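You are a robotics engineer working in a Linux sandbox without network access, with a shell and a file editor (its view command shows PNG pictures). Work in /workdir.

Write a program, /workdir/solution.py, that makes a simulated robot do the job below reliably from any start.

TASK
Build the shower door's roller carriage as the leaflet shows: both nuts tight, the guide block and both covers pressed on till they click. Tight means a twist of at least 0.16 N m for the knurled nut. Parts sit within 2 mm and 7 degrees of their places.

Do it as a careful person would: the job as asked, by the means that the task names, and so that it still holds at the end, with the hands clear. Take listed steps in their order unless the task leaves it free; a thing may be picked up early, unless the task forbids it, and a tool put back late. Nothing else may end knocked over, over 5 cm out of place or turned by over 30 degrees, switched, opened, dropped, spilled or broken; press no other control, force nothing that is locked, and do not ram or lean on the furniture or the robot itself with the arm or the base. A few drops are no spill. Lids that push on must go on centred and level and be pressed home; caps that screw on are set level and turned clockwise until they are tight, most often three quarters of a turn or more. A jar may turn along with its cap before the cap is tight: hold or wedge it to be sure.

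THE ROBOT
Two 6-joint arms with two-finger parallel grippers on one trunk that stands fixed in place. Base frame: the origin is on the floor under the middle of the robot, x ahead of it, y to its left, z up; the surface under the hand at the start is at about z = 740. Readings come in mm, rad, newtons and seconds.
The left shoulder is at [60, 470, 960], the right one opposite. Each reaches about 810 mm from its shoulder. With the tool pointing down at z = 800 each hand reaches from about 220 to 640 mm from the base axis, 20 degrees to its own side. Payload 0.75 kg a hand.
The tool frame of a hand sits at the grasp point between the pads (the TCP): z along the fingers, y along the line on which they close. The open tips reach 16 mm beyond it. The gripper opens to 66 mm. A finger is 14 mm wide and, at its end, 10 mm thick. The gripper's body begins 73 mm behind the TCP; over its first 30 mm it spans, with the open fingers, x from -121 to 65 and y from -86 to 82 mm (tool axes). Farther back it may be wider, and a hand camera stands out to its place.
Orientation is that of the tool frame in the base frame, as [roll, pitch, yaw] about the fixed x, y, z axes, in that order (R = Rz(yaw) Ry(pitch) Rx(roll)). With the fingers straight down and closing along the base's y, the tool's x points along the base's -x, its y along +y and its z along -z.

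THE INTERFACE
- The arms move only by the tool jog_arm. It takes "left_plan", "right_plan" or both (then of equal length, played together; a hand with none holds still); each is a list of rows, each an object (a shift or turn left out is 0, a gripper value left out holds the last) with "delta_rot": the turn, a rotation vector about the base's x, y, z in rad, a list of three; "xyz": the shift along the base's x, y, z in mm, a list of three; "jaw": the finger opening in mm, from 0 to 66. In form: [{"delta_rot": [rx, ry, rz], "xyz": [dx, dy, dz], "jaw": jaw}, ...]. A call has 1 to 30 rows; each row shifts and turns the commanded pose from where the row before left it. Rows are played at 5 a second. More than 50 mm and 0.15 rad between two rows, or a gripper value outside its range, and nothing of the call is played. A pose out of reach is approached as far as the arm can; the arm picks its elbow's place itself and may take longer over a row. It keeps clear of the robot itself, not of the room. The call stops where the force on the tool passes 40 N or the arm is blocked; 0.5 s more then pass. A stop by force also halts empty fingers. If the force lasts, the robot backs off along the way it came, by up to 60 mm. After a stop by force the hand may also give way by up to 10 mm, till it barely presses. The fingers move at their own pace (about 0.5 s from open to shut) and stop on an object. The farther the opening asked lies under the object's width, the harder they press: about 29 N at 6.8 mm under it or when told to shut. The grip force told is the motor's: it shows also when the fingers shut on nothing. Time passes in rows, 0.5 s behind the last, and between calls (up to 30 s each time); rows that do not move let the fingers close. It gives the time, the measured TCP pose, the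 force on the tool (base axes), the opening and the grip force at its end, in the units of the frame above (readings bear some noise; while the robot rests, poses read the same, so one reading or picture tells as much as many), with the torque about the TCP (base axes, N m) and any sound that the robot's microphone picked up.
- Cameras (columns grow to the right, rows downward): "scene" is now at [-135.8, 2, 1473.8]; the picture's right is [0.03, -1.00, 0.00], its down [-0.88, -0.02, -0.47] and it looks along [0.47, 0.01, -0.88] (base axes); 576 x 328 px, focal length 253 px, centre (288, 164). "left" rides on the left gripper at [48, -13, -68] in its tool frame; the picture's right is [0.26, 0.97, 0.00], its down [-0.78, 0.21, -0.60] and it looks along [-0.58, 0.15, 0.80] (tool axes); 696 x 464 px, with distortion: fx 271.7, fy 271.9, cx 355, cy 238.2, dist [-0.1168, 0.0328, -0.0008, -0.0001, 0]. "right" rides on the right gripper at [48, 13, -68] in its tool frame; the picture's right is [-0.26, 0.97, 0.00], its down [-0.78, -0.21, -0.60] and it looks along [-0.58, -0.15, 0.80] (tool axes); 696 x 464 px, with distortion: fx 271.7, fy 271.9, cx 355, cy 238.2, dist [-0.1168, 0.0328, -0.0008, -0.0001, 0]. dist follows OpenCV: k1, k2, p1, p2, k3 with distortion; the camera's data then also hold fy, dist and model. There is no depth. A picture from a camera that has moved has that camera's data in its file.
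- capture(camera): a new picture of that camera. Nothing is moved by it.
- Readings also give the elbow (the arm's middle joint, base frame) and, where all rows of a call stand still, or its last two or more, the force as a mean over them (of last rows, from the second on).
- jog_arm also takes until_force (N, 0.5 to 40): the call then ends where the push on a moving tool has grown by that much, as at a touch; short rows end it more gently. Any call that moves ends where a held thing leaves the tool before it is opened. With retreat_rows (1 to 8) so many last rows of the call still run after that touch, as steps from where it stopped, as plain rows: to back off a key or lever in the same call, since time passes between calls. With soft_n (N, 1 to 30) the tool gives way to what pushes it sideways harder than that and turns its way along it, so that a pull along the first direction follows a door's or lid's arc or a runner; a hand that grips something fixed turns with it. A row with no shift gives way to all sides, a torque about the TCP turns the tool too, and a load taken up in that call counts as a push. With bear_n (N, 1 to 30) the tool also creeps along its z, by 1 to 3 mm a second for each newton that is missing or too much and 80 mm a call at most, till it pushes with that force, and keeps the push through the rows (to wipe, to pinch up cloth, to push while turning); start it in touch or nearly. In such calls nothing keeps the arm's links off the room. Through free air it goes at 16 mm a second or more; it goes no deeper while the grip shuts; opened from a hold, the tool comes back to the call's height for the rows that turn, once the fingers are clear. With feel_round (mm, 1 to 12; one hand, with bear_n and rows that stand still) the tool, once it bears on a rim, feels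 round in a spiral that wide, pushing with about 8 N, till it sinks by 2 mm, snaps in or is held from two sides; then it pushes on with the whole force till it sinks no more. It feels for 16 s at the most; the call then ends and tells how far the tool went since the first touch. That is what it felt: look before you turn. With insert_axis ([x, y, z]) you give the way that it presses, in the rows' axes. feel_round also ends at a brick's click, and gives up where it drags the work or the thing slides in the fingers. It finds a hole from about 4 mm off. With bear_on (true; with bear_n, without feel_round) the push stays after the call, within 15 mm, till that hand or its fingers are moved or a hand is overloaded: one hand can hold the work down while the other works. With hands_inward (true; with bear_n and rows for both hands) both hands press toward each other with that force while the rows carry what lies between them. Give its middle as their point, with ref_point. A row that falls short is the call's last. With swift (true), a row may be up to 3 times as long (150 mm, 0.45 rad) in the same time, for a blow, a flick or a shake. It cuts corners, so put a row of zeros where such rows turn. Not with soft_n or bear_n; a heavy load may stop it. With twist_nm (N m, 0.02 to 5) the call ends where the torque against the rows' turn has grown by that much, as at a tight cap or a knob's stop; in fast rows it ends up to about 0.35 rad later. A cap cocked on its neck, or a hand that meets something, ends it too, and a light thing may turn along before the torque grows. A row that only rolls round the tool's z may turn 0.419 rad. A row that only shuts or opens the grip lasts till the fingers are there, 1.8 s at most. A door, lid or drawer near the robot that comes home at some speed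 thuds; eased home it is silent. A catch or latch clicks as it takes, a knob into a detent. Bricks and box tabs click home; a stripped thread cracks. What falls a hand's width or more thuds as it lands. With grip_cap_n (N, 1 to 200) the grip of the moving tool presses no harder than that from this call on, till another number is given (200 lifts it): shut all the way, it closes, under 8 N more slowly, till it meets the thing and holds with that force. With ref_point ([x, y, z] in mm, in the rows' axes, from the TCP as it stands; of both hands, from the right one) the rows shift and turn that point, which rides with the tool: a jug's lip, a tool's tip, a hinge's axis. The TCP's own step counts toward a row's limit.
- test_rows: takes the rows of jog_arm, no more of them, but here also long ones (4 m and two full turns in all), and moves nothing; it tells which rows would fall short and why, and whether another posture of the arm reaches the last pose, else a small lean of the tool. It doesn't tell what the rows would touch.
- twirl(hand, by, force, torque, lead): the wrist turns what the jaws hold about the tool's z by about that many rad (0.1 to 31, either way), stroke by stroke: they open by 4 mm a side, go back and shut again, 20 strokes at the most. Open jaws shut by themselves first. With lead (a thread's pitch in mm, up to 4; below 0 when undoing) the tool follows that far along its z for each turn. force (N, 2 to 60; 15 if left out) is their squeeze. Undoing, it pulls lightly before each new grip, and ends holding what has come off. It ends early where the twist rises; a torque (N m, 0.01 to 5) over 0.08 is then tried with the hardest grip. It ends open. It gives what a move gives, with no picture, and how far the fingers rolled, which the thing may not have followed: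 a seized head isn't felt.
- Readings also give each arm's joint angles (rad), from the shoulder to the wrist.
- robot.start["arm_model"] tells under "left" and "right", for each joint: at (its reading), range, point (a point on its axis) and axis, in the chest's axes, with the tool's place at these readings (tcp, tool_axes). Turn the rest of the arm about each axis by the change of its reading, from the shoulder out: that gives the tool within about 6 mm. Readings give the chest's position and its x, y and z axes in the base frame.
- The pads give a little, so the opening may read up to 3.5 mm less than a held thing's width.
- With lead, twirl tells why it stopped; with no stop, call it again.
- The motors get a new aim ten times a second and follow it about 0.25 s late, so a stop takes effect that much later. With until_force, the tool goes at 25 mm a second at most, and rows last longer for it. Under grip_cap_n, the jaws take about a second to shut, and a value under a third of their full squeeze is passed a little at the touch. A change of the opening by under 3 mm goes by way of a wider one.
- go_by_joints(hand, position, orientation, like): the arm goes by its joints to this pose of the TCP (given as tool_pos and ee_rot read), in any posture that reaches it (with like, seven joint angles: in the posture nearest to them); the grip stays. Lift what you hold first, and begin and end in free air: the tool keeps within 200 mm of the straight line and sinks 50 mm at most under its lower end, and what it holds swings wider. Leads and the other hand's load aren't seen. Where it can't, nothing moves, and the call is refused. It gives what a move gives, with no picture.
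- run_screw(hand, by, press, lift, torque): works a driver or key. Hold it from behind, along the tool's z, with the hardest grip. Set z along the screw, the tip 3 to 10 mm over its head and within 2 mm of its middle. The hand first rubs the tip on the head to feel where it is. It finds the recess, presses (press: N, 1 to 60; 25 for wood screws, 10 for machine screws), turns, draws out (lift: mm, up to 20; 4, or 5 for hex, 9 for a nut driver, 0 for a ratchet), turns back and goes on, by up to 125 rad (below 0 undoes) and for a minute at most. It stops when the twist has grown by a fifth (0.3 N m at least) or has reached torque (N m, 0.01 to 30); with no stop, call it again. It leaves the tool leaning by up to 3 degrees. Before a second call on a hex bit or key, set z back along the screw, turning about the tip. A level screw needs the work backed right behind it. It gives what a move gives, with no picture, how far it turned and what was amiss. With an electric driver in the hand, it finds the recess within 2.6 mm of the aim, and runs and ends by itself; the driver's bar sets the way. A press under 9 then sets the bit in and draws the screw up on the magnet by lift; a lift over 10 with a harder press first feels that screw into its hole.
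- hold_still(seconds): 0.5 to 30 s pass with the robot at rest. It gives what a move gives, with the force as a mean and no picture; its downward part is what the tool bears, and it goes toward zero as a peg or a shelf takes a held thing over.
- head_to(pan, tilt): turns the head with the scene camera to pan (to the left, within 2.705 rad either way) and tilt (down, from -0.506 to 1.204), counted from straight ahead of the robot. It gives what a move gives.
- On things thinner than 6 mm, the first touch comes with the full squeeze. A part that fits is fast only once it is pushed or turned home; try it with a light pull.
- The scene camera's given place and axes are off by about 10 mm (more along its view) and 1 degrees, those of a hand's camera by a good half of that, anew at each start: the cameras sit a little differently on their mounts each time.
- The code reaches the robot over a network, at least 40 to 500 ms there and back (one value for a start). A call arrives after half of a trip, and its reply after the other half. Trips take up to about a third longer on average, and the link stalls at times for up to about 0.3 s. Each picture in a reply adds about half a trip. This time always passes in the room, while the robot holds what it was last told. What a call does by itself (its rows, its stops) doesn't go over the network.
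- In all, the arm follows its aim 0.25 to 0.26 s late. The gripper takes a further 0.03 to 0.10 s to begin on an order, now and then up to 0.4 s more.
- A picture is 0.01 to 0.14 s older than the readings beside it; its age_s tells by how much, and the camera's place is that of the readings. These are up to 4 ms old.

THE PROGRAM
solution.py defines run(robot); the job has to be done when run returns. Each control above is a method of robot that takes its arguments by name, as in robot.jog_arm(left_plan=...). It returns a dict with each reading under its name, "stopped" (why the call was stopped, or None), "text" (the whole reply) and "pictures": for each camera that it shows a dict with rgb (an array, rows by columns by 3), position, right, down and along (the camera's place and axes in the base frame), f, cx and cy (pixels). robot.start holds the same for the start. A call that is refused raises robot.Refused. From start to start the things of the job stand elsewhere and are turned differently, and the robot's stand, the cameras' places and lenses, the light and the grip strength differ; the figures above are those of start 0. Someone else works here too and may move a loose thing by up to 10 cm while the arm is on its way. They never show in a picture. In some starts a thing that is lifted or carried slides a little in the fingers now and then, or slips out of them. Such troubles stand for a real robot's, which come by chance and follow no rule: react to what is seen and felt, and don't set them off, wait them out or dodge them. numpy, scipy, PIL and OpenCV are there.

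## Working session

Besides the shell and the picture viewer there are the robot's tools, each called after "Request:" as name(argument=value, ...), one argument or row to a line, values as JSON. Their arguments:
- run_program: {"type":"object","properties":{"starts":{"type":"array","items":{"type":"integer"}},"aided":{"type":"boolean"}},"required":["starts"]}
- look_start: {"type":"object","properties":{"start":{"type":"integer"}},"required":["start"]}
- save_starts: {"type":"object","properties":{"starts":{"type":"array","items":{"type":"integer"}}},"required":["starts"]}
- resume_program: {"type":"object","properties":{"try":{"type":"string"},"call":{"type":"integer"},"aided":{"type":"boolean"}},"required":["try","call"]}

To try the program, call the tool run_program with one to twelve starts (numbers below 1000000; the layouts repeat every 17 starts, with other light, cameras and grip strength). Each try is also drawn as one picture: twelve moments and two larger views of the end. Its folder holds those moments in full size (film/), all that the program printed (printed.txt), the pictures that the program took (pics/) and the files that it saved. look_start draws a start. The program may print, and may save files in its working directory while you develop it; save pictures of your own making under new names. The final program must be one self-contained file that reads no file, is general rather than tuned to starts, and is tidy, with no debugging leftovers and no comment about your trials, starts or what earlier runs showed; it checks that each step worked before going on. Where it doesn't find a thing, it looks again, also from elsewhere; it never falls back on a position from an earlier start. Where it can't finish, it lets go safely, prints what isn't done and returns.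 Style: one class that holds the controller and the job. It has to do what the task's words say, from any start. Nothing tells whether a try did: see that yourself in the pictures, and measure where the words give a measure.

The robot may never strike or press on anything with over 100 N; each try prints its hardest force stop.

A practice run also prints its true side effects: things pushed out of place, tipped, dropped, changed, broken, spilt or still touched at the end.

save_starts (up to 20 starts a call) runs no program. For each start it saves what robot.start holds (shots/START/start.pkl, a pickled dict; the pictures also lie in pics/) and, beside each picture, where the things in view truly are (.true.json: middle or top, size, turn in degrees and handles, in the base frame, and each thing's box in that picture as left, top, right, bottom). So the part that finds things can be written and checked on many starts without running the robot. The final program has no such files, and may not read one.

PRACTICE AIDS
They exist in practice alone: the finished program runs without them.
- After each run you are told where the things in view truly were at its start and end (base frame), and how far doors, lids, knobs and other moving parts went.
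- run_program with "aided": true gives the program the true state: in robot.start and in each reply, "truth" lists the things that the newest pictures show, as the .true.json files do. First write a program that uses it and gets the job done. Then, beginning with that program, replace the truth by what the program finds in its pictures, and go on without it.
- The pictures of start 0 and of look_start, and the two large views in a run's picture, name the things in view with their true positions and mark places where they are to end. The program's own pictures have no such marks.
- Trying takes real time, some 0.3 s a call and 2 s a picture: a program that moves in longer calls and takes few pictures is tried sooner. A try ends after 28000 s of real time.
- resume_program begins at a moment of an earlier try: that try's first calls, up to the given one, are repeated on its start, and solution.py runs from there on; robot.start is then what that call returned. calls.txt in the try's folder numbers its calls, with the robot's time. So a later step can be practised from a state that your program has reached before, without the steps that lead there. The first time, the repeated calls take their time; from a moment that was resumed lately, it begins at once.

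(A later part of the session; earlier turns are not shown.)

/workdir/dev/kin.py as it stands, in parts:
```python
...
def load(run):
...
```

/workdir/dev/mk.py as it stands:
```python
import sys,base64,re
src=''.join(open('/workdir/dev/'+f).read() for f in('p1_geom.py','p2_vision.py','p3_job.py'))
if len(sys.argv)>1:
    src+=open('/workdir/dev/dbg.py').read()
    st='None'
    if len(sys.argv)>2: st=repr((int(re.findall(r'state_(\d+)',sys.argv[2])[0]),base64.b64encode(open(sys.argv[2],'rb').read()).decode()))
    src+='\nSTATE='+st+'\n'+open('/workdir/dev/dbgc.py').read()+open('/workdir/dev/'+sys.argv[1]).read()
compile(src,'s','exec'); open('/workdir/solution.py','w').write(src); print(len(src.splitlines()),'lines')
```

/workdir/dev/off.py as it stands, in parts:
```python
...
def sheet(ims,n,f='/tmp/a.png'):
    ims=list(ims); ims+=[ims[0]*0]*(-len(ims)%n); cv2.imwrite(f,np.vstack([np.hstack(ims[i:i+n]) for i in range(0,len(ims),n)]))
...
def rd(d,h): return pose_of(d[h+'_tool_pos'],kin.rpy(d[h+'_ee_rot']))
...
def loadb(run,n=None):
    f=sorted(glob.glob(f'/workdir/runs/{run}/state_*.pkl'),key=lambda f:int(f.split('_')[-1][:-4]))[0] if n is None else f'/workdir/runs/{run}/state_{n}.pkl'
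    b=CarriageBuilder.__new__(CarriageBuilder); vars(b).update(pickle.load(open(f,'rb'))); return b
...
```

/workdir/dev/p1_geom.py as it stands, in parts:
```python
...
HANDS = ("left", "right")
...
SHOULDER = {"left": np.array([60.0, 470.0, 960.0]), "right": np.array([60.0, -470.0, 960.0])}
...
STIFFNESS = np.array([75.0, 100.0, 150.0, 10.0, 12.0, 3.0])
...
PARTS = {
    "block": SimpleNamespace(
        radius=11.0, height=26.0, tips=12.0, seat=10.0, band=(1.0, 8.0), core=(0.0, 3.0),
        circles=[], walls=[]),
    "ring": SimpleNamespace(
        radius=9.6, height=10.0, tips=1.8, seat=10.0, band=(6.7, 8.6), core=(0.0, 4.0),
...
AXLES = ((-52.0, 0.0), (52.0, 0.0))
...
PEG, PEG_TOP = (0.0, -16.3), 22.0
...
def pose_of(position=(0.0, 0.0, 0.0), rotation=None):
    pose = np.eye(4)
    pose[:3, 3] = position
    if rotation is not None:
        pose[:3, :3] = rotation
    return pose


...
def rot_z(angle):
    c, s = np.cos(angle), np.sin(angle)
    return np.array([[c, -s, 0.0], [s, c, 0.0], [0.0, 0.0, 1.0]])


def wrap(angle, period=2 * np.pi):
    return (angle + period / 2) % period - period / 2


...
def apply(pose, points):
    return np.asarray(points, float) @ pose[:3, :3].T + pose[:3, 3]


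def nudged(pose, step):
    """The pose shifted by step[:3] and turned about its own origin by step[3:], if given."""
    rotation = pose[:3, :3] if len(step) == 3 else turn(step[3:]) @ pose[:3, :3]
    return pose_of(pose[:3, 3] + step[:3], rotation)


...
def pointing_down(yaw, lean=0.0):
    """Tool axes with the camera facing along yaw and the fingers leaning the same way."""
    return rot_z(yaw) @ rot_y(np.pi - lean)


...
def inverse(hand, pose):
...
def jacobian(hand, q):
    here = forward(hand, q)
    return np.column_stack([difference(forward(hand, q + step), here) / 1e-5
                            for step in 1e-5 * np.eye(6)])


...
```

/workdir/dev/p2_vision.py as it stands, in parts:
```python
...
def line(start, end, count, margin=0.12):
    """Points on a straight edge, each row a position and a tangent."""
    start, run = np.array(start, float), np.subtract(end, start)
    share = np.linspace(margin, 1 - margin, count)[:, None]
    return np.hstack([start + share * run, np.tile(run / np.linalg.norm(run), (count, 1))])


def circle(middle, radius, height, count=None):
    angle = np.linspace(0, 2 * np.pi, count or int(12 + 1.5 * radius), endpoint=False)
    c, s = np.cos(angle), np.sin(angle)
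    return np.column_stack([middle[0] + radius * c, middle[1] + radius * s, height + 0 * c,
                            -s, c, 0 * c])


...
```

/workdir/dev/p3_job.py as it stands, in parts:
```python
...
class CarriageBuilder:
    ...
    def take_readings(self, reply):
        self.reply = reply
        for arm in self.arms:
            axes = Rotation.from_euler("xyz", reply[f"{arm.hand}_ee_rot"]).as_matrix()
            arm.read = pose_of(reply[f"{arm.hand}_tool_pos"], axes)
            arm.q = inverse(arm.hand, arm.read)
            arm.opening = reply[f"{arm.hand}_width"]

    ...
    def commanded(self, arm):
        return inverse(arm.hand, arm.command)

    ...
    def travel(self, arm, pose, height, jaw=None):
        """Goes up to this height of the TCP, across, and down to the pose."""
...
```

```bash
cd /workdir/dev; export OMP_NUM_THREADS=1; cat > /tmp/x.py <<'E'
exec(open('/workdir/dev/off.py').read())
np.set_printoptions(precision=1,suppress=True,linewidth=220,formatter={'float':lambda x:'%6.1f'%x})
log=pickle.load(open('/workdir/runs/012_start10/log.pkl','rb'))
L=[d for d in log if d['clock']>126]
f=lambda d:(np.array(d['right_joint angles'])[[0,1,3,4,5,6]]*1e3,np.array(d['right_tool_pos']),np.array(d['right_ee_rot'])*1e3,inverse('right',rd(d,'right'))*1e3,np.array(d['right_elbow']))
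r=f(L[0])
print(r)
for d in L[:30]+L[58:]:
    a=f(d); print('%.0f'%d['clock'],(a[0]-r[0]).astype(int),'pos',a[1]-r[1],'rot',np.round(wrap((a[2]-r[2])/1e3)*1e3).astype(int),'ik-j',a[3]-a[0],a[4]-r[4])
E
python3 /tmp/x.py
```

```text
(array([ 761.0,  569.0, 1541.0,  -21.0, 1040.0,  -24.0]), array([ 400.7, -150.4,  826.8]), array([-3124.0,  -11.0, -2346.0]), array([ 761.1,  567.5, 1543.0,  -20.8, 1041.6,  -24.0]), array([ 213.8, -326.6, 1181.0]))
127 [0 0 0 0 0 0] pos [   0.0    0.0    0.0] rot [0 0 0] ik-j [   0.1   -1.5    2.0    0.2    1.6    0.0] [   0.0    0.0    0.0]
128 [0 0 0 0 0 0] pos [   0.0    0.0   -0.2] rot [0 0 0] ik-j [   0.1   -1.2    2.2    0.2    1.1    0.1] [   0.0    0.0    0.0]
129 [0 0 2 0 0 0] pos [  -0.1    0.0   -0.4] rot [0 0 0] ik-j [   0.3   -1.0    0.7    0.2    0.4    0.2] [  -1.5    3.2   -0.6]
130 [0 2 2 0 0 0] pos [  -0.1    0.1   -0.7] rot [0 0 0] ik-j [   0.4   -2.3    0.6    0.2   -0.2    0.4] [  -1.5    3.2   -0.6]
131 [0 2 2 0 0 0] pos [  -0.1    0.1   -0.9] rot [0 0 0] ik-j [   0.4   -2.0    0.7    0.2   -0.7    0.4] [  -1.5    3.2   -0.6]
132 [0 2 2 0 0 0] pos [  -0.2    0.1   -1.0] rot [0 0 0] ik-j [   0.6   -2.0    1.2    0.2   -1.1    0.6] [  -1.5    3.2   -0.6]
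133 [0 2 2 0 0 0] pos [  -0.2    0.1   -1.2] rot [0 0 0] ik-j [   0.6   -1.7    1.3    0.2   -1.6    0.6] [  -1.5    3.2   -0.6]
137 [ 0  3  2  0 -2  0] pos [  -0.3   -0.2   -1.8] rot [ 0 -1  0] ik-j [   0.3   -1.9    2.2    0.1   -0.3    0.3] [  -1.4    2.8    0.5]
140 [ 2  3  2  0 -2  0] pos [  -0.4   -0.2   -2.3] rot [ 0 -1  0] ik-j [  -1.6   -1.2    2.9    0.1   -1.7    0.5] [  -1.4    2.8    0.5]
141 [ 2  3  5  0  5 -4] pos [  -2.3   -1.6   -3.1] rot [  0 -12   4] ik-j [  -0.7   -0.2    1.4   -0.3   -0.2    1.4] [  -1.4    2.8    0.5]
142 [ 2  5  5  0 11 -4] pos [  -3.2   -2.1   -3.2] rot [  0 -17   4] ik-j [  -0.1   -2.0    1.4   -0.5   -1.4    2.0] [  -1.4    2.8    0.5]
143 [ 2  5  5  0 11 -4] pos [  -3.3   -2.1   -3.3] rot [  0 -17   5] ik-j [   0.1   -2.0    1.9   -0.5   -1.9    1.2] [  -1.4    2.8    0.5]
144 [ 2  5  5  0 11 -4] pos [  -3.5   -2.0   -3.4] rot [  0 -17   5] ik-j [   0.5   -2.0    2.4   -0.5   -2.3    1.6] [  -1.4    2.8    0.5]
145 [ 2  5  5  0 11 -4] pos [  -3.5   -1.9   -3.5] rot [  0 -17   5] ik-j [   0.7   -1.7    2.1   -0.5   -2.4    1.8] [  -1.4    2.8    0.5]
146 [ 2  5  5  0 11 -4] pos [  -3.6   -1.9   -3.6] rot [  0 -17   5] ik-j [   0.8   -1.7    2.5   -0.5   -2.8    1.9] [  -1.4    2.8    0.5]
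147 [ 3  5  5 -3  5  0] pos [  -2.9   -1.4   -3.7] rot [  4 -14   6] ik-j [   1.2   -0.9    1.5   -2.0    0.4    0.7] [   0.8    5.1   -3.6]
148 [ 3  5  5 -5  5  0] pos [  -3.0   -1.4   -3.9] rot [  4 -14   6] ik-j [   1.4   -0.8    2.0   -0.0   -0.3    0.8] [   0.8    5.1   -3.6]
149 [ 3  5  5 -5  5  0] pos [  -3.0   -1.4   -4.0] rot [  4 -14   6] ik-j [   1.4   -0.6    2.0   -0.0   -0.5    0.8] [   0.8    5.1   -3.6]
150 [ 3  7  5  0  4 -2] pos [  -3.5   -0.4   -4.0] rot [  0 -13   4] ik-j [   1.9   -2.1    1.1   -0.3    0.1    3.0] [   0.8    5.1   -3.6]
150 [ 3  7  5  2  4 -2] pos [  -3.5   -0.3   -4.1] rot [ -2 -12   5] ik-j [   1.2   -2.3    1.8    0.0   -1.4    0.2] [   0.8    5.1   -3.6]
151 [ 3  7  5  2  4 -2] pos [  -3.4   -0.2   -4.2] rot [ -2 -12   5] ik-j [   1.2   -1.7    1.2    0.0   -1.3    0.2] [   0.8    5.1   -3.6]
152 [ 3  7  4  2  2 -2] pos [  -3.1    0.1   -4.2] rot [ -2 -10   5] ik-j [   1.2   -1.7    2.0    0.1   -1.2    0.2] [   0.8    5.1   -3.6]
153 [ 3  7  4  2  2 -2] pos [  -3.1    0.1   -4.3] rot [ -2 -10   5] ik-j [   1.2   -1.5    2.1    0.1   -1.5    0.2] [   0.8    5.1   -3.6]
154 [ 3  7  4  2  2 -2] pos [  -3.1    0.1   -4.4] rot [ -2 -10   5] ik-j [   1.2   -1.3    2.2    0.1   -1.7    0.2] [   0.8    5.1   -3.6]
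155 [ 3  7  4  2 -7 -2] pos [  -1.9    1.2   -4.5] rot [-2 -1  6] ik-j [   1.0   -1.7    3.1    0.3   -2.3   -1.0] [   0.8    5.1   -3.6]
156 [ 3  7  4  2 -9 -2] pos [  -1.8    1.3   -4.7] rot [-2 -1  6] ik-j [   1.0   -1.0    2.5    0.3   -0.5   -1.0] [   0.8    5.1   -3.6]
157 [ 3  9  5  2 -9 -2] pos [  -1.9    1.2   -4.9] rot [-2 -1  6] ik-j [   1.0   -3.0    2.4    0.3   -1.3   -1.0] [   0.8    5.1   -3.6]
158 [ 3  9  5  2 -9 -2] pos [  -1.9    1.2   -5.0] rot [-2 -1  6] ik-j [   1.0   -2.8    2.5    0.3   -1.5   -1.0] [   0.8    5.1   -3.6]
159 [ 3  9  4  2 -9 -2] pos [  -1.8    1.3   -5.0] rot [-2 -1  6] ik-j [   1.0   -2.4    2.7    0.3   -1.2   -1.0] [   0.8    5.1   -3.6]
160 [ 3  9  4  2 -9 -2] pos [  -1.8    1.4   -5.0] rot [-2 -1  6] ik-j [   1.1   -2.2    2.4    0.3   -1.0   -0.8] [   0.8    5.1   -3.6]
191 [  5  14   0   2 -15  -2] pos [  -1.1    3.2   -6.6] rot [-2  4  7] ik-j [   0.8   -2.3    3.5    0.5   -2.1   -0.1] [   0.7    7.4   -3.3]
192 [  7  14   0  14 -17  -2] pos [  -2.4    4.9   -6.6] rot [-12   6   0] ik-j [  -1.0   -2.5    3.9    0.3   -1.9    0.9] [   0.7    7.4   -3.3]
193 [  7  14   0  16 -17  -2] pos [  -2.4    5.1   -6.7] rot [-12   6   0] ik-j [  -0.7   -2.0    3.2   -1.7   -1.8    1.2] [   0.7    7.4   -3.3]
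194 [  7  14   0  16 -17  -2] pos [  -2.5    5.1   -6.7] rot [-12   6   0] ik-j [  -0.5   -2.2    3.6   -1.7   -2.0    1.4] [   0.7    7.4   -3.3]
195 [  7  14   0  16 -17  -2] pos [  -2.5    5.1   -6.8] rot [-12   6   0] ik-j [  -0.5   -2.0    3.7   -1.7   -2.2    1.4] [   0.7    7.4   -3.3]
196 [  7  14   0  16 -17  -2] pos [  -2.5    5.2   -6.8] rot [-12   6   0] ik-j [  -0.4   -1.8    3.3   -1.7   -2.1    1.6] [   0.7    7.4   -3.3]
197 [  7  14   0  16 -17  -2] pos [  -2.5    5.2   -6.9] rot [-12   6   0] ik-j [  -0.4   -1.6    3.4   -1.7   -2.3    1.6] [   0.7    7.4   -3.3]
198 [  7  14   0  16 -19  -2] pos [  -2.5    5.3   -6.9] rot [-14   6   0] ik-j [  -1.1   -1.4    2.9    0.6   -0.0   -0.4] [   0.7    7.4   -3.3]
198 [  7  14   0  16 -19  -2] pos [  -2.4    5.3   -6.8] rot [-14   6   0] ik-j [  -1.2   -1.4    2.5    0.6    0.4   -0.5] [   0.7    7.4   -3.3]
199 [  7  14   0  16 -19  -2] pos [  -2.4    5.3   -6.8] rot [-14   6   0] ik-j [  -1.2   -1.4    2.5    0.6    0.4   -0.5] [   0.7    7.4   -3.3]
200 [  7  14   0  16 -19  -2] pos [  -2.3    5.3   -6.8] rot [-14   6   0] ik-j [  -1.4   -1.2    2.1    0.6    0.5   -0.7] [   1.6    4.8   -5.9]
201 [  7  16   0  16 -19  -2] pos [  -2.3    5.3   -6.8] rot [-14   6   0] ik-j [  -1.4   -3.2    2.1    0.6    0.5   -0.7] [   1.6    4.8   -5.9]
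202 [  7  16   0  16 -19  -2] pos [  -2.2    5.2   -6.9] rot [-14   6   0] ik-j [  -1.7   -3.0    2.2    0.6    0.3   -1.0] [   1.6    4.8   -5.9]
203 [  7  16   0  12 -17  -2] pos [  -1.7    4.9   -6.8] rot [-9  6  2] ik-j [  -0.7   -2.8    1.5   -1.2   -1.3    1.0] [   1.6    4.8   -5.9]
204 [  7  16   0  12 -17  -2] pos [  -1.7    4.9   -6.8] rot [-9  6  2] ik-j [  -0.7   -2.8    1.5   -1.2   -1.3    1.0] [   1.6    4.8   -5.9]
205 [  7  16   0  11 -17  -2] pos [  -1.6    4.9   -6.7] rot [-9  6  2] ik-j [  -0.9   -2.8    1.0   -0.2   -0.9    0.9] [   1.6    4.8   -5.9]
206 [  7  16  -2   7 -17   0] pos [  -1.0    4.5   -6.8] rot [-5  6  4] ik-j [  -0.7   -2.2    2.4   -0.9   -1.0   -0.5] [   1.6    4.8   -5.9]
207 [  7  16  -2   7 -17   0] pos [  -0.9    4.6   -6.7] rot [-5  6  4] ik-j [  -0.7   -2.0    1.6   -0.9   -0.4   -0.5] [   1.6    4.8   -5.9]
208 [  7  16  -2   7 -17   0] pos [  -0.8    4.7   -6.6] rot [-5  6  4] ik-j [  -0.7   -1.8    0.8   -0.9    0.2   -0.5] [   1.6    4.8   -5.9]
208 [  7  16  -3   7 -17   0] pos [  -0.8    4.8   -6.6] rot [-5  6  4] ik-j [  -0.5   -1.6    1.5   -0.9    0.4   -0.3] [   1.6    4.8   -5.9]
209 [  7  16  -3   7 -15   0] pos [  -0.6    4.9   -6.5] rot [-5  8  4] ik-j [  -0.7   -2.3    2.4   -0.9   -3.9   -0.5] [   1.6    4.8   -5.9]
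210 [  7  16  -3   7 -15   0] pos [  -0.5    5.0   -6.4] rot [-5  8  4] ik-j [  -0.7   -2.1    1.6   -0.9   -3.3   -0.5] [   1.6    4.8   -5.9]
214 [  5  16  -5   5 -15   0] pos [  -0.3    4.9   -6.3] rot [-5  8  4] ik-j [   0.9   -2.0    3.1    1.1   -2.9   -1.0] [   1.6    4.8   -5.9]
```

```bash
cd /workdir/dev; export OMP_NUM_THREADS=1; cat > /tmp/x.py <<'E'
exec(open('/workdir/dev/off.py').read())
np.set_printoptions(precision=1,suppress=True,linewidth=220,formatter={'float':lambda x:'%6.1f'%x})
log=pickle.load(open('/workdir/runs/012_start10/log.pkl','rb'))
b=loadb('009_start10',53); h='right'; cmd=b.arms[1].command
R=[]
for d in log:
    if d['call']=='jog_arm' and 'right_plan' in d['args']:
        for r in d['args'][h+'_plan']: cmd=nudged(cmd,np.r_[r.get('xyz',[0,0,0]),r.get('delta_rot',[0,0,0])])
    if d['clock']<126: continue
    q=inverse(h,rd(d,h)); J=jacobian(h,q); J[:3]*=1e-3
    tau=-J.T@np.r_[d['right_contact_force'],d['right_moment']]
    R.append((inverse(h,cmd)-q,tau))
    if len(R)<34 or len(R)>59: print('%.0f'%d['clock'],(inverse(h,cmd)-q)*1e3,tau/STIFFNESS*1e3)
print(log[3]['text'])
E
python3 /tmp/x.py
```

```text
127 [   6.5   -2.0    2.2    0.1  -13.1    0.1] [  -0.5   13.0    0.8   -4.1  -53.2  -11.5]
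128 [   6.5   -2.3    2.0    0.2  -12.6    0.1] [  -1.1    8.5   -2.1  -10.2  -63.2  -14.8]
129 [   6.3   -2.5    1.5    0.2  -11.9   -0.1] [   5.0   10.3   -1.6   12.7  -64.1   -1.6]
130 [   6.2   -3.2    1.6    0.2  -11.4   -0.2] [   4.7   10.4   -1.7    9.7  -64.1   -5.0]
131 [   6.2   -3.5    1.5    0.2  -10.9   -0.2] [   5.0   10.0   -2.0    8.3  -64.2  -22.0]
132 [   6.0   -3.5    1.0    0.2  -10.5   -0.4] [   5.4    5.3   -3.2   11.2  -58.6  -12.0]
133 [   6.0   -3.9    0.9    0.2  -10.0   -0.4] [   1.8   10.4   -0.3   -0.8  -48.3  -12.0]
137 [   6.3   -4.7    0.0    0.2   -9.3   -0.2] [   0.8    9.0   -1.4   -2.9  -50.7   -9.0]
140 [   6.2   -5.3   -0.7    0.2   -7.9   -0.3] [   1.0    6.1   -2.7   -0.5  -52.3  -12.5]
141 [   5.3   -6.3   -2.1    0.7    3.6    2.8] [   3.2    8.2    2.1    8.0    8.4   -1.7]
142 [   4.7   -6.6   -2.2    0.8   -1.1    2.2] [   2.2    7.9   -3.4    6.2  -40.3    5.0]
143 [   4.5   -6.5   -2.7    0.8   -0.6    3.0] [   3.4    3.3   -4.1    4.3  -32.8   -4.6]
144 [   4.1   -6.5   -3.1    0.8   -4.2    2.5] [   3.7    2.0  -10.8    9.4  -95.0    2.5]
145 [   3.9   -6.8   -2.9    0.8   -4.2    2.4] [   4.0    3.0   -8.3   11.7  -76.7   -0.9]
146 [   3.8   -6.8   -3.3    0.8   -3.7    2.2] [   5.5    7.7   -7.0   13.8  -81.2    6.2]
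147 [   2.4   -7.6   -2.2    5.3   -4.9   -0.5] [   3.4   10.3    5.4    9.4   -4.5   -0.8]
148 [   2.2   -7.8   -2.7    5.3   -4.3   -0.7] [   4.1    6.9   -1.7    3.2  -49.9  -14.7]
149 [   2.2   -7.9   -2.8    5.3   -4.0   -0.7] [   0.6    4.9   -5.1    0.9  -74.0   11.9]
150 [   1.7   -8.4   -1.9    0.6   -7.6   -0.9] [  -2.4    5.7   -5.7   -1.3  -88.3   11.8]
150 [   2.4   -8.2   -2.6   -1.7   -6.1    2.0] [  -0.2    4.9   -8.1    5.6 -101.7    4.2]
151 [   2.4   -8.8   -1.9   -1.7   -6.2    2.0] [   2.9    3.9   -6.7   16.8  -89.1   11.0]
152 [   2.4   -8.8   -1.8   -1.7   -8.3    2.0] [   2.8    8.9   -5.9   10.4  -97.2   -5.5]
153 [   2.4   -9.0   -1.9   -1.7   -8.1    2.0] [  -0.4    2.6   -8.5    1.4  -99.8   -2.2]
154 [   2.4   -9.2   -1.9   -1.7   -7.8    2.0] [   0.4    6.6   -6.4    4.0  -95.3   -2.1]
155 [   2.6   -8.8   -2.9   -2.0   -2.2    3.2] [   0.3   12.7    5.2    2.4  -11.2    1.5]
156 [   2.6   -9.6   -2.3   -2.0   -2.1    3.2] [  -1.8    9.3    4.5   -1.4   -7.0   -1.9]
157 [   2.6   -9.5   -3.2   -2.0   -1.2    3.1] [  -5.7    9.3    3.3  -13.3  -17.7   -1.8]
158 [   2.6   -9.7   -3.2   -2.0   -5.0    3.1] [   1.6    2.4  -14.0    2.5 -137.2   -6.3]
159 [   2.6  -10.1   -2.5   -2.0   -5.3    3.1] [   4.0   -0.4  -12.5    9.7 -114.5    3.8]
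160 [   2.5  -10.3   -2.1   -2.0   -5.5    3.0] [   1.8    1.6  -11.8    7.9 -114.0    3.5]
160 [   2.6  -10.5   -1.7   -2.0   -9.7    3.1] [   3.1   -1.9  -15.6    4.4 -124.5  -10.7]
161 [   2.6  -10.9   -1.0   -2.0  -10.0    3.1] [   2.6   -7.1  -18.7    4.2 -135.5   -7.4]
162 [   2.6  -10.2   -2.4   -2.0   -7.4    3.2] [  -0.1   -4.8  -13.2   -3.0  -95.5   -3.9]
192 [   0.6  -15.0   -7.7    6.1   -0.6    1.2] [  -2.9    0.4   -0.5   -3.9  -23.1    7.2]
193 [   0.3  -15.5   -7.0    6.1   -0.7    0.9] [  -5.1   -0.3   -0.0   -1.5  -15.4   27.1]
194 [   0.1  -15.3   -7.4    6.1   -0.6    0.8] [   5.0    3.4    1.0   19.0  -16.9    7.1]
195 [   0.1  -15.5   -7.4    3.1   -0.3    0.8] [   4.8    1.9    0.1   24.6  -18.6   23.7]
196 [  -0.0  -15.7   -7.1    3.1   -0.5    0.6] [   1.2    5.7    0.6    9.0  -28.9    3.8]
197 [  -0.0  -15.9   -7.1    3.1   -0.2    0.6] [  -1.1    5.2    1.2   10.1  -19.5   27.0]
198 [   0.7  -16.1   -6.7   -2.3   -0.5    2.5] [  -1.0   -4.5   -8.4    4.5  -59.4    3.2]
198 [   0.8  -16.1   -6.3   -2.3   -0.9    2.7] [  -1.7   -4.3   -8.5    3.2  -61.8    9.9]
199 [   0.8  -16.1   -6.3   -2.3   -0.9    2.7] [  -2.5   -1.8   -4.6    3.3  -37.1   13.2]
200 [   1.0  -16.4   -5.9   -5.3   -1.1    2.8] [   2.8    1.6    0.4    9.9   -6.4   -3.3]
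201 [   1.0  -16.4   -5.9   -5.3   -1.1    2.8] [  -4.7   -0.5   -1.2  -13.6  -10.8   -3.3]
202 [   1.3  -16.5   -5.9   -5.3   -0.8    3.1] [  -3.4    1.6   -0.9   -3.5  -17.2   10.0]
203 [   0.3  -16.7   -5.3   -2.4   -1.2    1.1] [  -3.3   -6.1  -11.2  -14.5  -61.9   -0.8]
204 [   0.3  -16.7   -5.3   -2.4   -1.2    1.1] [  -2.8   -5.0   -9.3  -16.9  -52.0   -3.9]
205 [   0.5  -16.7   -4.8   -2.4   -1.6    1.3] [   5.6   -5.3   -9.8   10.3  -55.8   -4.0]
206 [   0.3  -17.3   -4.2   -0.7   -1.6    0.6] [   1.7   -5.0  -17.1    0.7 -123.1   -1.0]
207 [   0.3  -17.5   -3.4   -0.7   -2.1    0.6] [   0.0   -9.8  -16.4   -5.3 -101.8    2.5]
208 [   0.3  -17.7   -2.6   -0.7   -2.7    0.6] [   3.1   -8.8  -17.6   -0.0 -117.1   -4.1]
208 [   0.1  -17.9   -2.2   -3.7   -2.9    0.5] [   2.2   -9.7  -22.3   -1.4 -149.0   -8.0]
209 [   0.3  -17.2   -3.1   -3.8   -0.7    0.7] [   0.6   -9.2  -19.2   -6.6 -124.9   -4.5]
210 [   0.3  -17.5   -2.3   -3.8   -1.3    0.7] [  -1.3   -4.3  -11.0  -13.5  -70.8  -14.2]
214 [   0.7  -17.5   -1.9   -3.8   -1.7    1.1] [  -4.1   -4.7   -8.7  -15.2  -51.4   -4.1]
clock: 129.0
left_tool_pos: [336.5, 424.4, 1006.0]
left_ee_rot: [3.115, 0.005, -3.133]
left_contact_force: [3.3, -1.4, -3.3]
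left_mean force: [2.87, -1.07, -3.74]
left_moment: [0.03, -0.12, -0.01]
left_width: 66.1
left_grip_force: 0.1
left_joint angles: [0.182, -0.241, 0.0, 2.012, -0.026, 1.372, 0.195]
left_elbow: [46.5, 472.3, 1265.3]
right_tool_pos: [400.6, -150.4, 826.4]
right_ee_rot: [-3.124, -0.011, -2.346]
right_contact_force: [-1.2, -2.2, 3.5]
right_mean force: [-1.64, -1.79, 3.66]
right_moment: [-0.19, 0.21, -0.01]
right_width: 30.5
right_grip_force: 0.1
right_joint angles: [0.761, 0.569, 0.0, 1.543, -0.021, 1.04, -0.024]
right_elbow: [212.3, -323.4, 1180.4]
chest position: [0.0, 0.1, 960.1]
chest axes: [[1.0, 0.0, 0.0], [0.0, 1.0, 0.0], [0.0, 0.0, 1.0]]
head pan, tilt: [0.023, 0.97]
```

```bash
cd /workdir/dev; cat > e4.py <<'E'
def main(b):
    np.set_printoptions(formatter={'float':lambda x:'%6.2f'%x})
    arm=b.arms[1]
    b.travel(arm,pose_of((400,-150,830),pointing_down(.7)),860,30)
    b.take_readings(b.robot.hold_still(seconds=30)); b.take_readings(b.robot.hold_still(seconds=30)); b.take_readings(b.robot.hold_still(seconds=30))
    p0=arm.read.copy(); q0=arm.q.copy()
    print('gap',(b.commanded(arm)-arm.q)*1e3)
    def step(l,xyz=(0,0,0),rot=(0,0,0)):
        r=b.robot.jog_arm(right_plan=[dict(xyz=list(xyz),delta_rot=list(rot))]+[{}]*4); b.take_readings(r)
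        print(l.ljust(8),'pos',arm.read[:3,3]-p0[:3,3],'F',np.array(r.get('right_mean force')),'M',np.array(r['right_moment']),np.round((np.array(r['right_joint angles']))*1e3).astype(int))
    for i in range(3): step('0')
    for i in range(4): step('x+.001',(.001,0,0))
    for i in range(8): step('x+.2',(.2,0,0))
    for i in range(8): step('x-.2',(-.2,0,0))
    for i in range(3): step('z+1',(0,0,1)); step('z-1',(0,0,-1))
    for i in range(6): step('ry+.5',rot=(0,.0005,0))
    for i in range(6): step('ry-.5',rot=(0,-.0005,0))
E
python3 mk.py e4.py ../runs/009_start10/state_53.pkl
```

```text
1248 lines
```

Request:
resume_program(
  try="009_start10",
  call=53,
)

```text
start 10: the program ran to its end; ended at 288 s after 46 calls; force stops 0; side effects: none; picture: runs/013_start10/film.png
truly, at the start (base frame, mm): carriage plate middle [256.0, 27.0, 768.0], turned -93.0 degrees; ball bearing middle [375.0, 271.0, 747.0], turned 97.0 degrees; grooved wheel middle [467.0, 292.0, 749.0], turned 96.0 degrees; spacer ring middle [380.0, -74.0, 745.0], turned 86.0 degrees; ball bearing middle [404.0, -128.0, 747.0], turned -154.0 degrees; grooved wheel middle [379.0, 130.0, 749.0], turned 27.0 degrees; knurled nut middle [467.0, -76.0, 747.0], turned 38.0 degrees; axle cover middle [449.0, -11.0, 750.0], turned 7.0 degrees; knurled nut middle [390.0, 17.0, 747.0], turned -147.0 degrees; axle cover middle [463.0, -212.0, 750.0], turned 82.0 degrees; guide block middle [277.0, -128.0, 753.0], turned -62.0 degrees; leaflet middle [669.0, -22.0, 873.0], turned -79.0 degrees
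truly, at the end (base frame, mm): carriage plate middle [256.0, 27.0, 768.0], turned -93.0 degrees; spacer ring middle [181.0, 140.0, 745.0], turned -16.0 degrees; ball bearing middle [375.0, 271.0, 747.0], turned 97.0 degrees; grooved wheel middle [467.0, 292.0, 749.0], turned 96.0 degrees; spacer ring middle [380.0, -74.0, 745.0], turned 86.0 degrees; ball bearing middle [404.0, -128.0, 747.0], turned -154.0 degrees; grooved wheel middle [379.0, 130.0, 749.0], turned 27.0 degrees; knurled nut middle [467.0, -76.0, 747.0], turned 38.0 degrees; axle cover middle [449.0, -11.0, 750.0], turned 7.0 degrees; knurled nut middle [390.0, 17.0, 747.0], turned -147.0 degrees; axle cover middle [463.0, -212.0, 750.0], turned 82.0 degrees; guide block middle [277.0, -128.0, 753.0], turned -62.0 degrees; leaflet middle [669.0, -22.0, 873.0], turned -79.0 degrees
  0 1546  -19 1030  -26]
x-.2     pos [ -0.30   0.50  -1.70] F [  2.43   1.78   1.21] M [ -0.17   0.18   0.00] [ 764  583    0 1546  -19 1030  -26]
x-.2     pos [ -0.40   0.50  -1.70] F [ -0.46  -0.34   0.22] M [ -0.03   0.01   0.01] [ 764  583    0 1546  -19 1030  -26]
z+1      pos [ -0.40   0.50  -1.70] F [ -0.77  -0.88  -0.44] M [  0.09  -0.15   0.00] [ 764  583    0 1546  -19 1030  -26]
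z-1      pos [ -0.50   0.50  -1.80] F [  3.54   2.57   0.76] M [ -0.07   0.10   0.02] [ 764  583    0 1548  -19 1030  -26]
z+1      pos [ -1.00   0.30  -1.90] F [  3.24   2.80  -0.01] M [  0.00  -0.02   0.02] [ 764  583    0 1548  -19 1030  -26]
z-1      pos [ -1.20   0.20  -2.00] F [  3.10   2.25  -0.08] M [ -0.01  -0.01   0.02] [ 764  583    0 1548  -19 1030  -26]
z+1      pos [ -1.30   0.20  -2.10] F [  2.09   1.65  -0.05] M [  0.00   0.00   0.00] [ 764  583    0 1550  -19 1030  -26]
z-1      pos [ -1.40   0.10  -2.20] F [  1.63   1.23   0.75] M [ -0.14   0.18   0.00] [ 764  583    0 1550  -19 1030  -26]
ry+.5    pos [ -1.40   0.20  -2.20] F [ -0.96  -1.27   0.36] M [ -0.04   0.10   0.02] [ 766  583    0 1550  -19 1030  -26]
ry+.5    pos [ -1.40   0.30  -2.20] F [ -0.64  -1.31   0.48] M [ -0.04   0.06   0.01] [ 766  583    0 1550  -19 1028  -26]
ry+.5    pos [ -1.40   0.40  -2.20] F [ -0.77  -1.08   0.70] M [ -0.02   0.06   0.02] [ 766  583    0 1550  -19 1028  -26]
ry+.5    pos [ -1.40   0.50  -2.20] F [  1.01   0.89   0.66] M [ -0.11   0.09   0.01] [ 766  583    0 1550  -19 1028  -26]
ry+.5    pos [ -1.50   0.40  -2.30] F [  0.93   0.50  -0.06] M [ -0.02  -0.03   0.01] [ 766  583    0 1550  -19 1028  -26]
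ry+.5    pos [ -1.50   0.40  -2.30] F [  0.87   0.47  -0.28] M [  0.03  -0.01   0.02] [ 766  583    0 1550  -19 1028  -26]
ry-.5    pos [ -1.50   0.40  -2.40] F [  0.68   0.24  -0.11] M [  0.07  -0.05   0.03] [ 766  583    0 1550  -19 1028  -26]
ry-.5    pos [ -1.50   0.40  -2.40] F [  0.62   0.39  -0.37] M [  0.04  -0.01   0.01] [ 766  583    0 1550  -19 1028  -26]
ry-.5    pos [ -1.60   0.30  -2.50] F [  1.71   1.52   0.57] M [ -0.16   0.15   0.03] [ 766  583    0 1550  -19 1028  -26]
ry-.5    pos [ -1.50   0.40  -2.50] F [ -1.28  -0.83   0.32] M [ -0.09   0.08   0.01] [ 766  583    0 1550  -19 1028  -26]
ry-.5    pos [ -1.40   0.40  -2.50] F [ -1.43  -0.96   0.52] M [ -0.01   0.03   0.00] [ 766  583    0 1550  -19 1028  -26]
ry-.5    pos [ -1.30   0.40  -2.50] F [ -1.18  -0.94   0.36] M [ -0.05   0.03   0.04] [ 766  583    0 1550  -19 1028  -26]
calls 99 cpu 0
```

```bash
cd /workdir; head -32 runs/013_start10/printed.txt
```

```text
gap [  4.71 -12.64  -4.14  -1.76  -2.14   3.14]
0        pos [  0.00   0.00  -0.10] F [ -0.46  -0.33   0.47] M [ -0.03  -0.03  -0.01] [ 763  581    0 1546  -19 1033  -26]
0        pos [  0.00   0.00  -0.10] F [ -0.31  -0.31   0.41] M [  0.00   0.05  -0.03] [ 763  581    0 1546  -19 1033  -26]
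0        pos [  0.00   0.00  -0.10] F [ -0.47  -0.18   0.44] M [  0.00   0.01   0.01] [ 763  581    0 1546  -19 1033  -26]
x+.001   pos [  0.00   0.00  -0.10] F [ -0.30  -0.39   0.10] M [  0.01   0.00   0.00] [ 763  581    0 1546  -19 1033  -26]
x+.001   pos [  0.00   0.00  -0.20] F [ -0.20  -0.18   0.31] M [ -0.04   0.02   0.02] [ 763  581    0 1546  -19 1033  -26]
x+.001   pos [  0.00   0.00  -0.20] F [ -0.33  -0.47   0.30] M [ -0.02   0.04   0.00] [ 763  581    0 1546  -19 1033  -26]
x+.001   pos [  0.00   0.00  -0.20] F [ -0.33  -0.28   0.32] M [ -0.01  -0.03  -0.02] [ 763  581    0 1546  -19 1033  -26]
x+.2     pos [  0.00   0.00  -0.20] F [ -0.48  -0.76   0.38] M [  0.01   0.02  -0.02] [ 763  581    0 1546  -19 1033  -28]
x+.2     pos [  0.00   0.00  -0.30] F [ -0.01  -0.49   0.70] M [ -0.10   0.13  -0.02] [ 763  581    0 1546  -19 1031  -28]
x+.2     pos [  0.00   0.00  -0.40] F [ -0.45  -0.36   1.17] M [ -0.10   0.13   0.01] [ 763  581    0 1546  -19 1031  -28]
x+.2     pos [  0.00   0.20  -0.40] F [ -2.15  -2.62   1.64] M [ -0.16   0.16   0.06] [ 763  583    0 1545  -19 1031  -28]
x+.2     pos [  0.10   0.30  -0.40] F [ -2.40  -2.64   1.63] M [ -0.16   0.17   0.03] [ 764  583    0 1545  -19 1031  -28]
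x+.2     pos [  0.10   0.50  -0.40] F [ -2.07  -2.51   1.27] M [ -0.14   0.14   0.03] [ 764  583    0 1545  -19 1031  -26]
x+.2     pos [  0.10   0.90  -0.80] F [ -1.69  -1.73   0.96] M [ -0.08   0.00   0.00] [ 764  583    0 1545  -19 1031  -26]
x+.2     pos [  0.20   0.90  -0.80] F [ -1.13  -1.57   0.64] M [ -0.02   0.05   0.00] [ 764  583    0 1545  -19 1031  -26]
x-.2     pos [  0.20   1.00  -0.80] F [ -1.24  -1.46   0.77] M [ -0.01   0.00   0.00] [ 764  583    0 1545  -19 1031  -26]
x-.2     pos [  0.00   0.90  -1.00] F [  3.08   3.31   1.36] M [ -0.20   0.21  -0.01] [ 764  583    0 1545  -19 1031  -26]
x-.2     pos [ -0.20   0.70  -1.30] F [  3.91   3.57   1.07] M [ -0.15   0.11   0.01] [ 764  583    0 1546  -19 1030  -26]
x-.2     pos [  0.00   0.60  -1.30] F [ -0.56  -0.52   1.14] M [ -0.10   0.11  -0.01] [ 764  583    0 1546  -19 1030  -26]
x-.2     pos [  0.00   0.60  -1.30] F [ -0.30  -0.54   1.09] M [ -0.11   0.08   0.01] [ 764  583    0 1546  -19 1030  -26]
x-.2     pos [ -0.20   0.50  -1.50] F [  2.59   1.99   1.36] M [ -0.15   0.17   0.04] [ 764  583    0 1546  -19 1030  -26]
x-.2     pos [ -0.30   0.50  -1.70] F [  2.43   1.78   1.21] M [ -0.17   0.18   0.00] [ 764  583    0 1546  -19 1030  -26]
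x-.2     pos [ -0.40   0.50  -1.70] F [ -0.46  -0.34   0.22] M [ -0.03   0.01   0.01] [ 764  583    0 1546  -19 1030  -26]
z+1      pos [ -0.40   0.50  -1.70] F [ -0.77  -0.88  -0.44] M [  0.09  -0.15   0.00] [ 764  583    0 1546  -19 1030  -26]
z-1      pos [ -0.50   0.50  -1.80] F [  3.54   2.57   0.76] M [ -0.07   0.10   0.02] [ 764  583    0 1548  -19 1030  -26]
z+1      pos [ -1.00   0.30  -1.90] F [  3.24   2.80  -0.01] M [  0.00  -0.02   0.02] [ 764  583    0 1548  -19 1030  -26]
z-1      pos [ -1.20   0.20  -2.00] F [  3.10   2.25  -0.08] M [ -0.01  -0.01   0.02] [ 764  583    0 1548  -19 1030  -26]
z+1      pos [ -1.30   0.20  -2.10] F [  2.09   1.65  -0.05] M [  0.00   0.00   0.00] [ 764  583    0 1550  -19 1030  -26]
z-1      pos [ -1.40   0.10  -2.20] F [  1.63   1.23   0.75] M [ -0.14   0.18   0.00] [ 764  583    0 1550  -19 1030  -26]
ry+.5    pos [ -1.40   0.20  -2.20] F [ -0.96  -1.27   0.36] M [ -0.04   0.10   0.02] [ 766  583    0 1550  -19 1030  -26]
ry+.5    pos [ -1.40   0.30  -2.20] F [ -0.64  -1.31   0.48] M [ -0.04   0.06   0.01] [ 766  583    0 1550  -19 1028  -26]
```

```bash
cd /workdir/dev; export OMP_NUM_THREADS=1; ls ../shots | tr '\n' ' '; cat > /tmp/x.py <<'E'
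exec(open('/workdir/dev/off.py').read())
ims=[]
for s in range(17):
    T={}
    for f in glob.glob(f'/workdir/shots/{s}/pics/*.true.json'):
        j=json.load(open(f)); j=j if isinstance(j,list) else j.get('things',j)
        for t in j: T[(t['name'],tuple(t['centre']))]=t
    T=list(T.values()); P=[t for t in T if 'plate' in t['name']][0]
    pl=pose_of((*P['centre'][:2],740),rot_z(np.radians(P['yaw'])))
    out=f"{s:2d} plate {P['centre'][:2]} {P['yaw']:5.0f} "
    for pc in AXLES+(PEG,):
        p=apply(pl,[(*pc,0)])[0]; out+=' (%3.0f,%4.0f) L%3.0f R%3.0f |'%(p[0],p[1],*[np.linalg.norm(p[:2]-SHOULDER[h][:2]) for h in HANDS])
    print(out,len(T))
    im=np.full((330,480,3),255,np.uint8); f=lambda p:(int(240-p[1]/2),int(380-p[0]/2))
    cv2.line(im,f((175,480)),f((175,-480)),(0,0,0))
    for h in HANDS: cv2.circle(im,f(SHOULDER[h]),597//2,(200,200,200))
    cv2.polylines(im,[np.array([f(p) for p in apply(pl,[(-85,-29,0),(85,-29,0),(85,29,0),(-85,29,0)])])],True,(0,0,0))
    for pc in AXLES+(PEG,): cv2.circle(im,f(apply(pl,[(*pc,0)])[0]),2,(0,0,0),-1)
    for t in T:
        k=t['name'].split()[-1]
        if k in PARTS: cv2.circle(im,f(t['centre']),int(PARTS[k].radius/2),dict(block=(128,128,0),ring=(0,0,0),bearing=(0,100,255),wheel=(180,180,180),nut=(0,200,230),cover=(255,100,100))[k],-1)
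    cv2.putText(im,str(s),(5,25),0,.8,(0,0,255)); ims.append(cv2.resize(im[20:310],None,fx=.8,fy=.8,interpolation=cv2.INTER_AREA))
sheet(ims,4)
E
python3 /tmp/x.py
```

```text
0 1 10 11 12 13 14 15 16 2 3 4 5 6 7 8 9  0 plate [364.0, -115.0]   159  (413,-134) L699 R487 | (315, -96) L621 R453 | (370,-100) L649 R483 | 12
 1 plate [346.0, 72.0]   -92  (348, 124) L450 R660 | (344,  20) L532 R566 | (330,  73) L480 R606 | 13
 2 plate [396.0, -48.0]     8  (345, -55) L597 R503 | (447, -41) L641 R578 | (398, -64) L632 R528 | 13
 3 plate [289.0, 36.0]    87  (286, -16) L536 R507 | (292,  88) L447 R604 | (305,  35) L499 R562 | 13
 4 plate [288.0, 65.0]   -87  (285, 117) L419 R629 | (291,  13) L512 R535 | (272,  64) L458 R575 | 12
 5 plate [462.0, 74.0]   -86  (458, 126) L526 R717 | (466,  22) L604 R638 | (446,  73) L554 R666 | 12
 6 plate [321.0, 155.0]   107  (336, 105) L458 R638 | (306, 205) L362 R718 | (337, 160) L416 R688 | 12
 7 plate [458.0, 111.0]   170  (509, 102) L581 R727 | (407, 120) L493 R684 | (461, 127) L528 R719 | 13
 8 plate [475.0, 91.0]   177  (527,  88) L603 R728 | (423,  94) L523 R671 | (476, 107) L552 R711 | 12
 9 plate [365.0, -19.0]    10  (314, -28) L559 R510 | (416, -10) L598 R582 | (368, -35) L591 R533 | 13
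10 plate [256.0, 27.0]   -93  (259,  79) L439 R584 | (253, -25) L531 R485 | (240,  28) L477 R529 | 12
11 plate [389.0, -6.0]   -91  (390,  46) L537 R612 | (388, -58) L622 R527 | (373,  -6) L569 R560 | 13
12 plate [285.0, -6.0]   122  (313, -50) L578 R490 | (257,  38) L475 R545 | (299,   3) L525 R530 | 12
13 plate [414.0, 7.0]  -167  (465,  19) L606 R634 | (363,  -5) L563 R555 | (410,  23) L568 R605 | 12
14 plate [305.0, -88.0]  -171  (356, -80) L625 R490 | (254, -96) L598 R421 | (302, -72) L594 R466 | 13
15 plate [402.0, 48.0]   -97  (408, 100) L508 R668 | (396,  -4) L580 R575 | (386,  50) L532 R614 | 11
16 plate [343.0, 42.0]   100  (352,  -9) L561 R546 | (334,  93) L466 R626 | (359,  45) L520 R595 | 12
```

View /tmp/a.png

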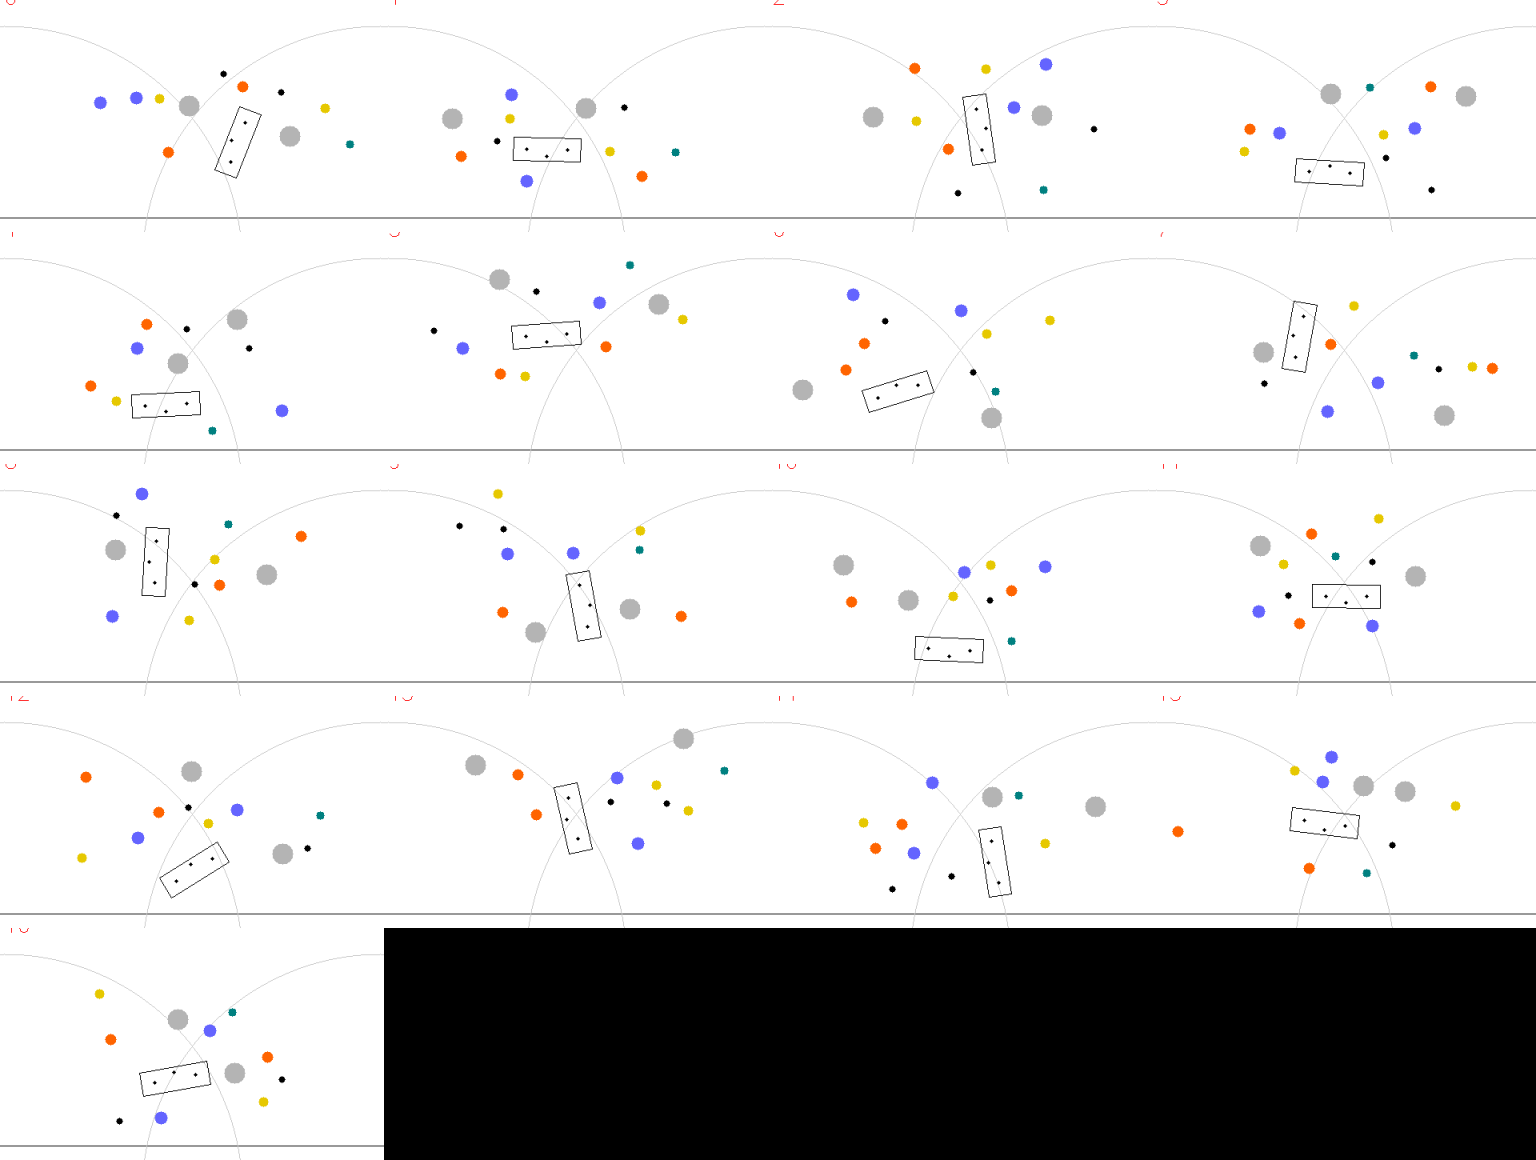

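```bash
cd /workdir/runs/011_start10; python3 -c "
import cv2,numpy as np
a=[cv2.imread(f)[250:650,500:900] for f in ('v59_spot.jpg','v68_held.jpg','v107_held.jpg','v140_held.jpg','v174_held.jpg','v97_spot.jpg')]
a=[cv2.resize(x,None,fx=1.25,fy=1.25) for x in a]
cv2.imwrite('/tmp/a.png',np.vstack([np.hstack(a[:3]),np.hstack(a[3:])]))"
```

```text
(no output)
```

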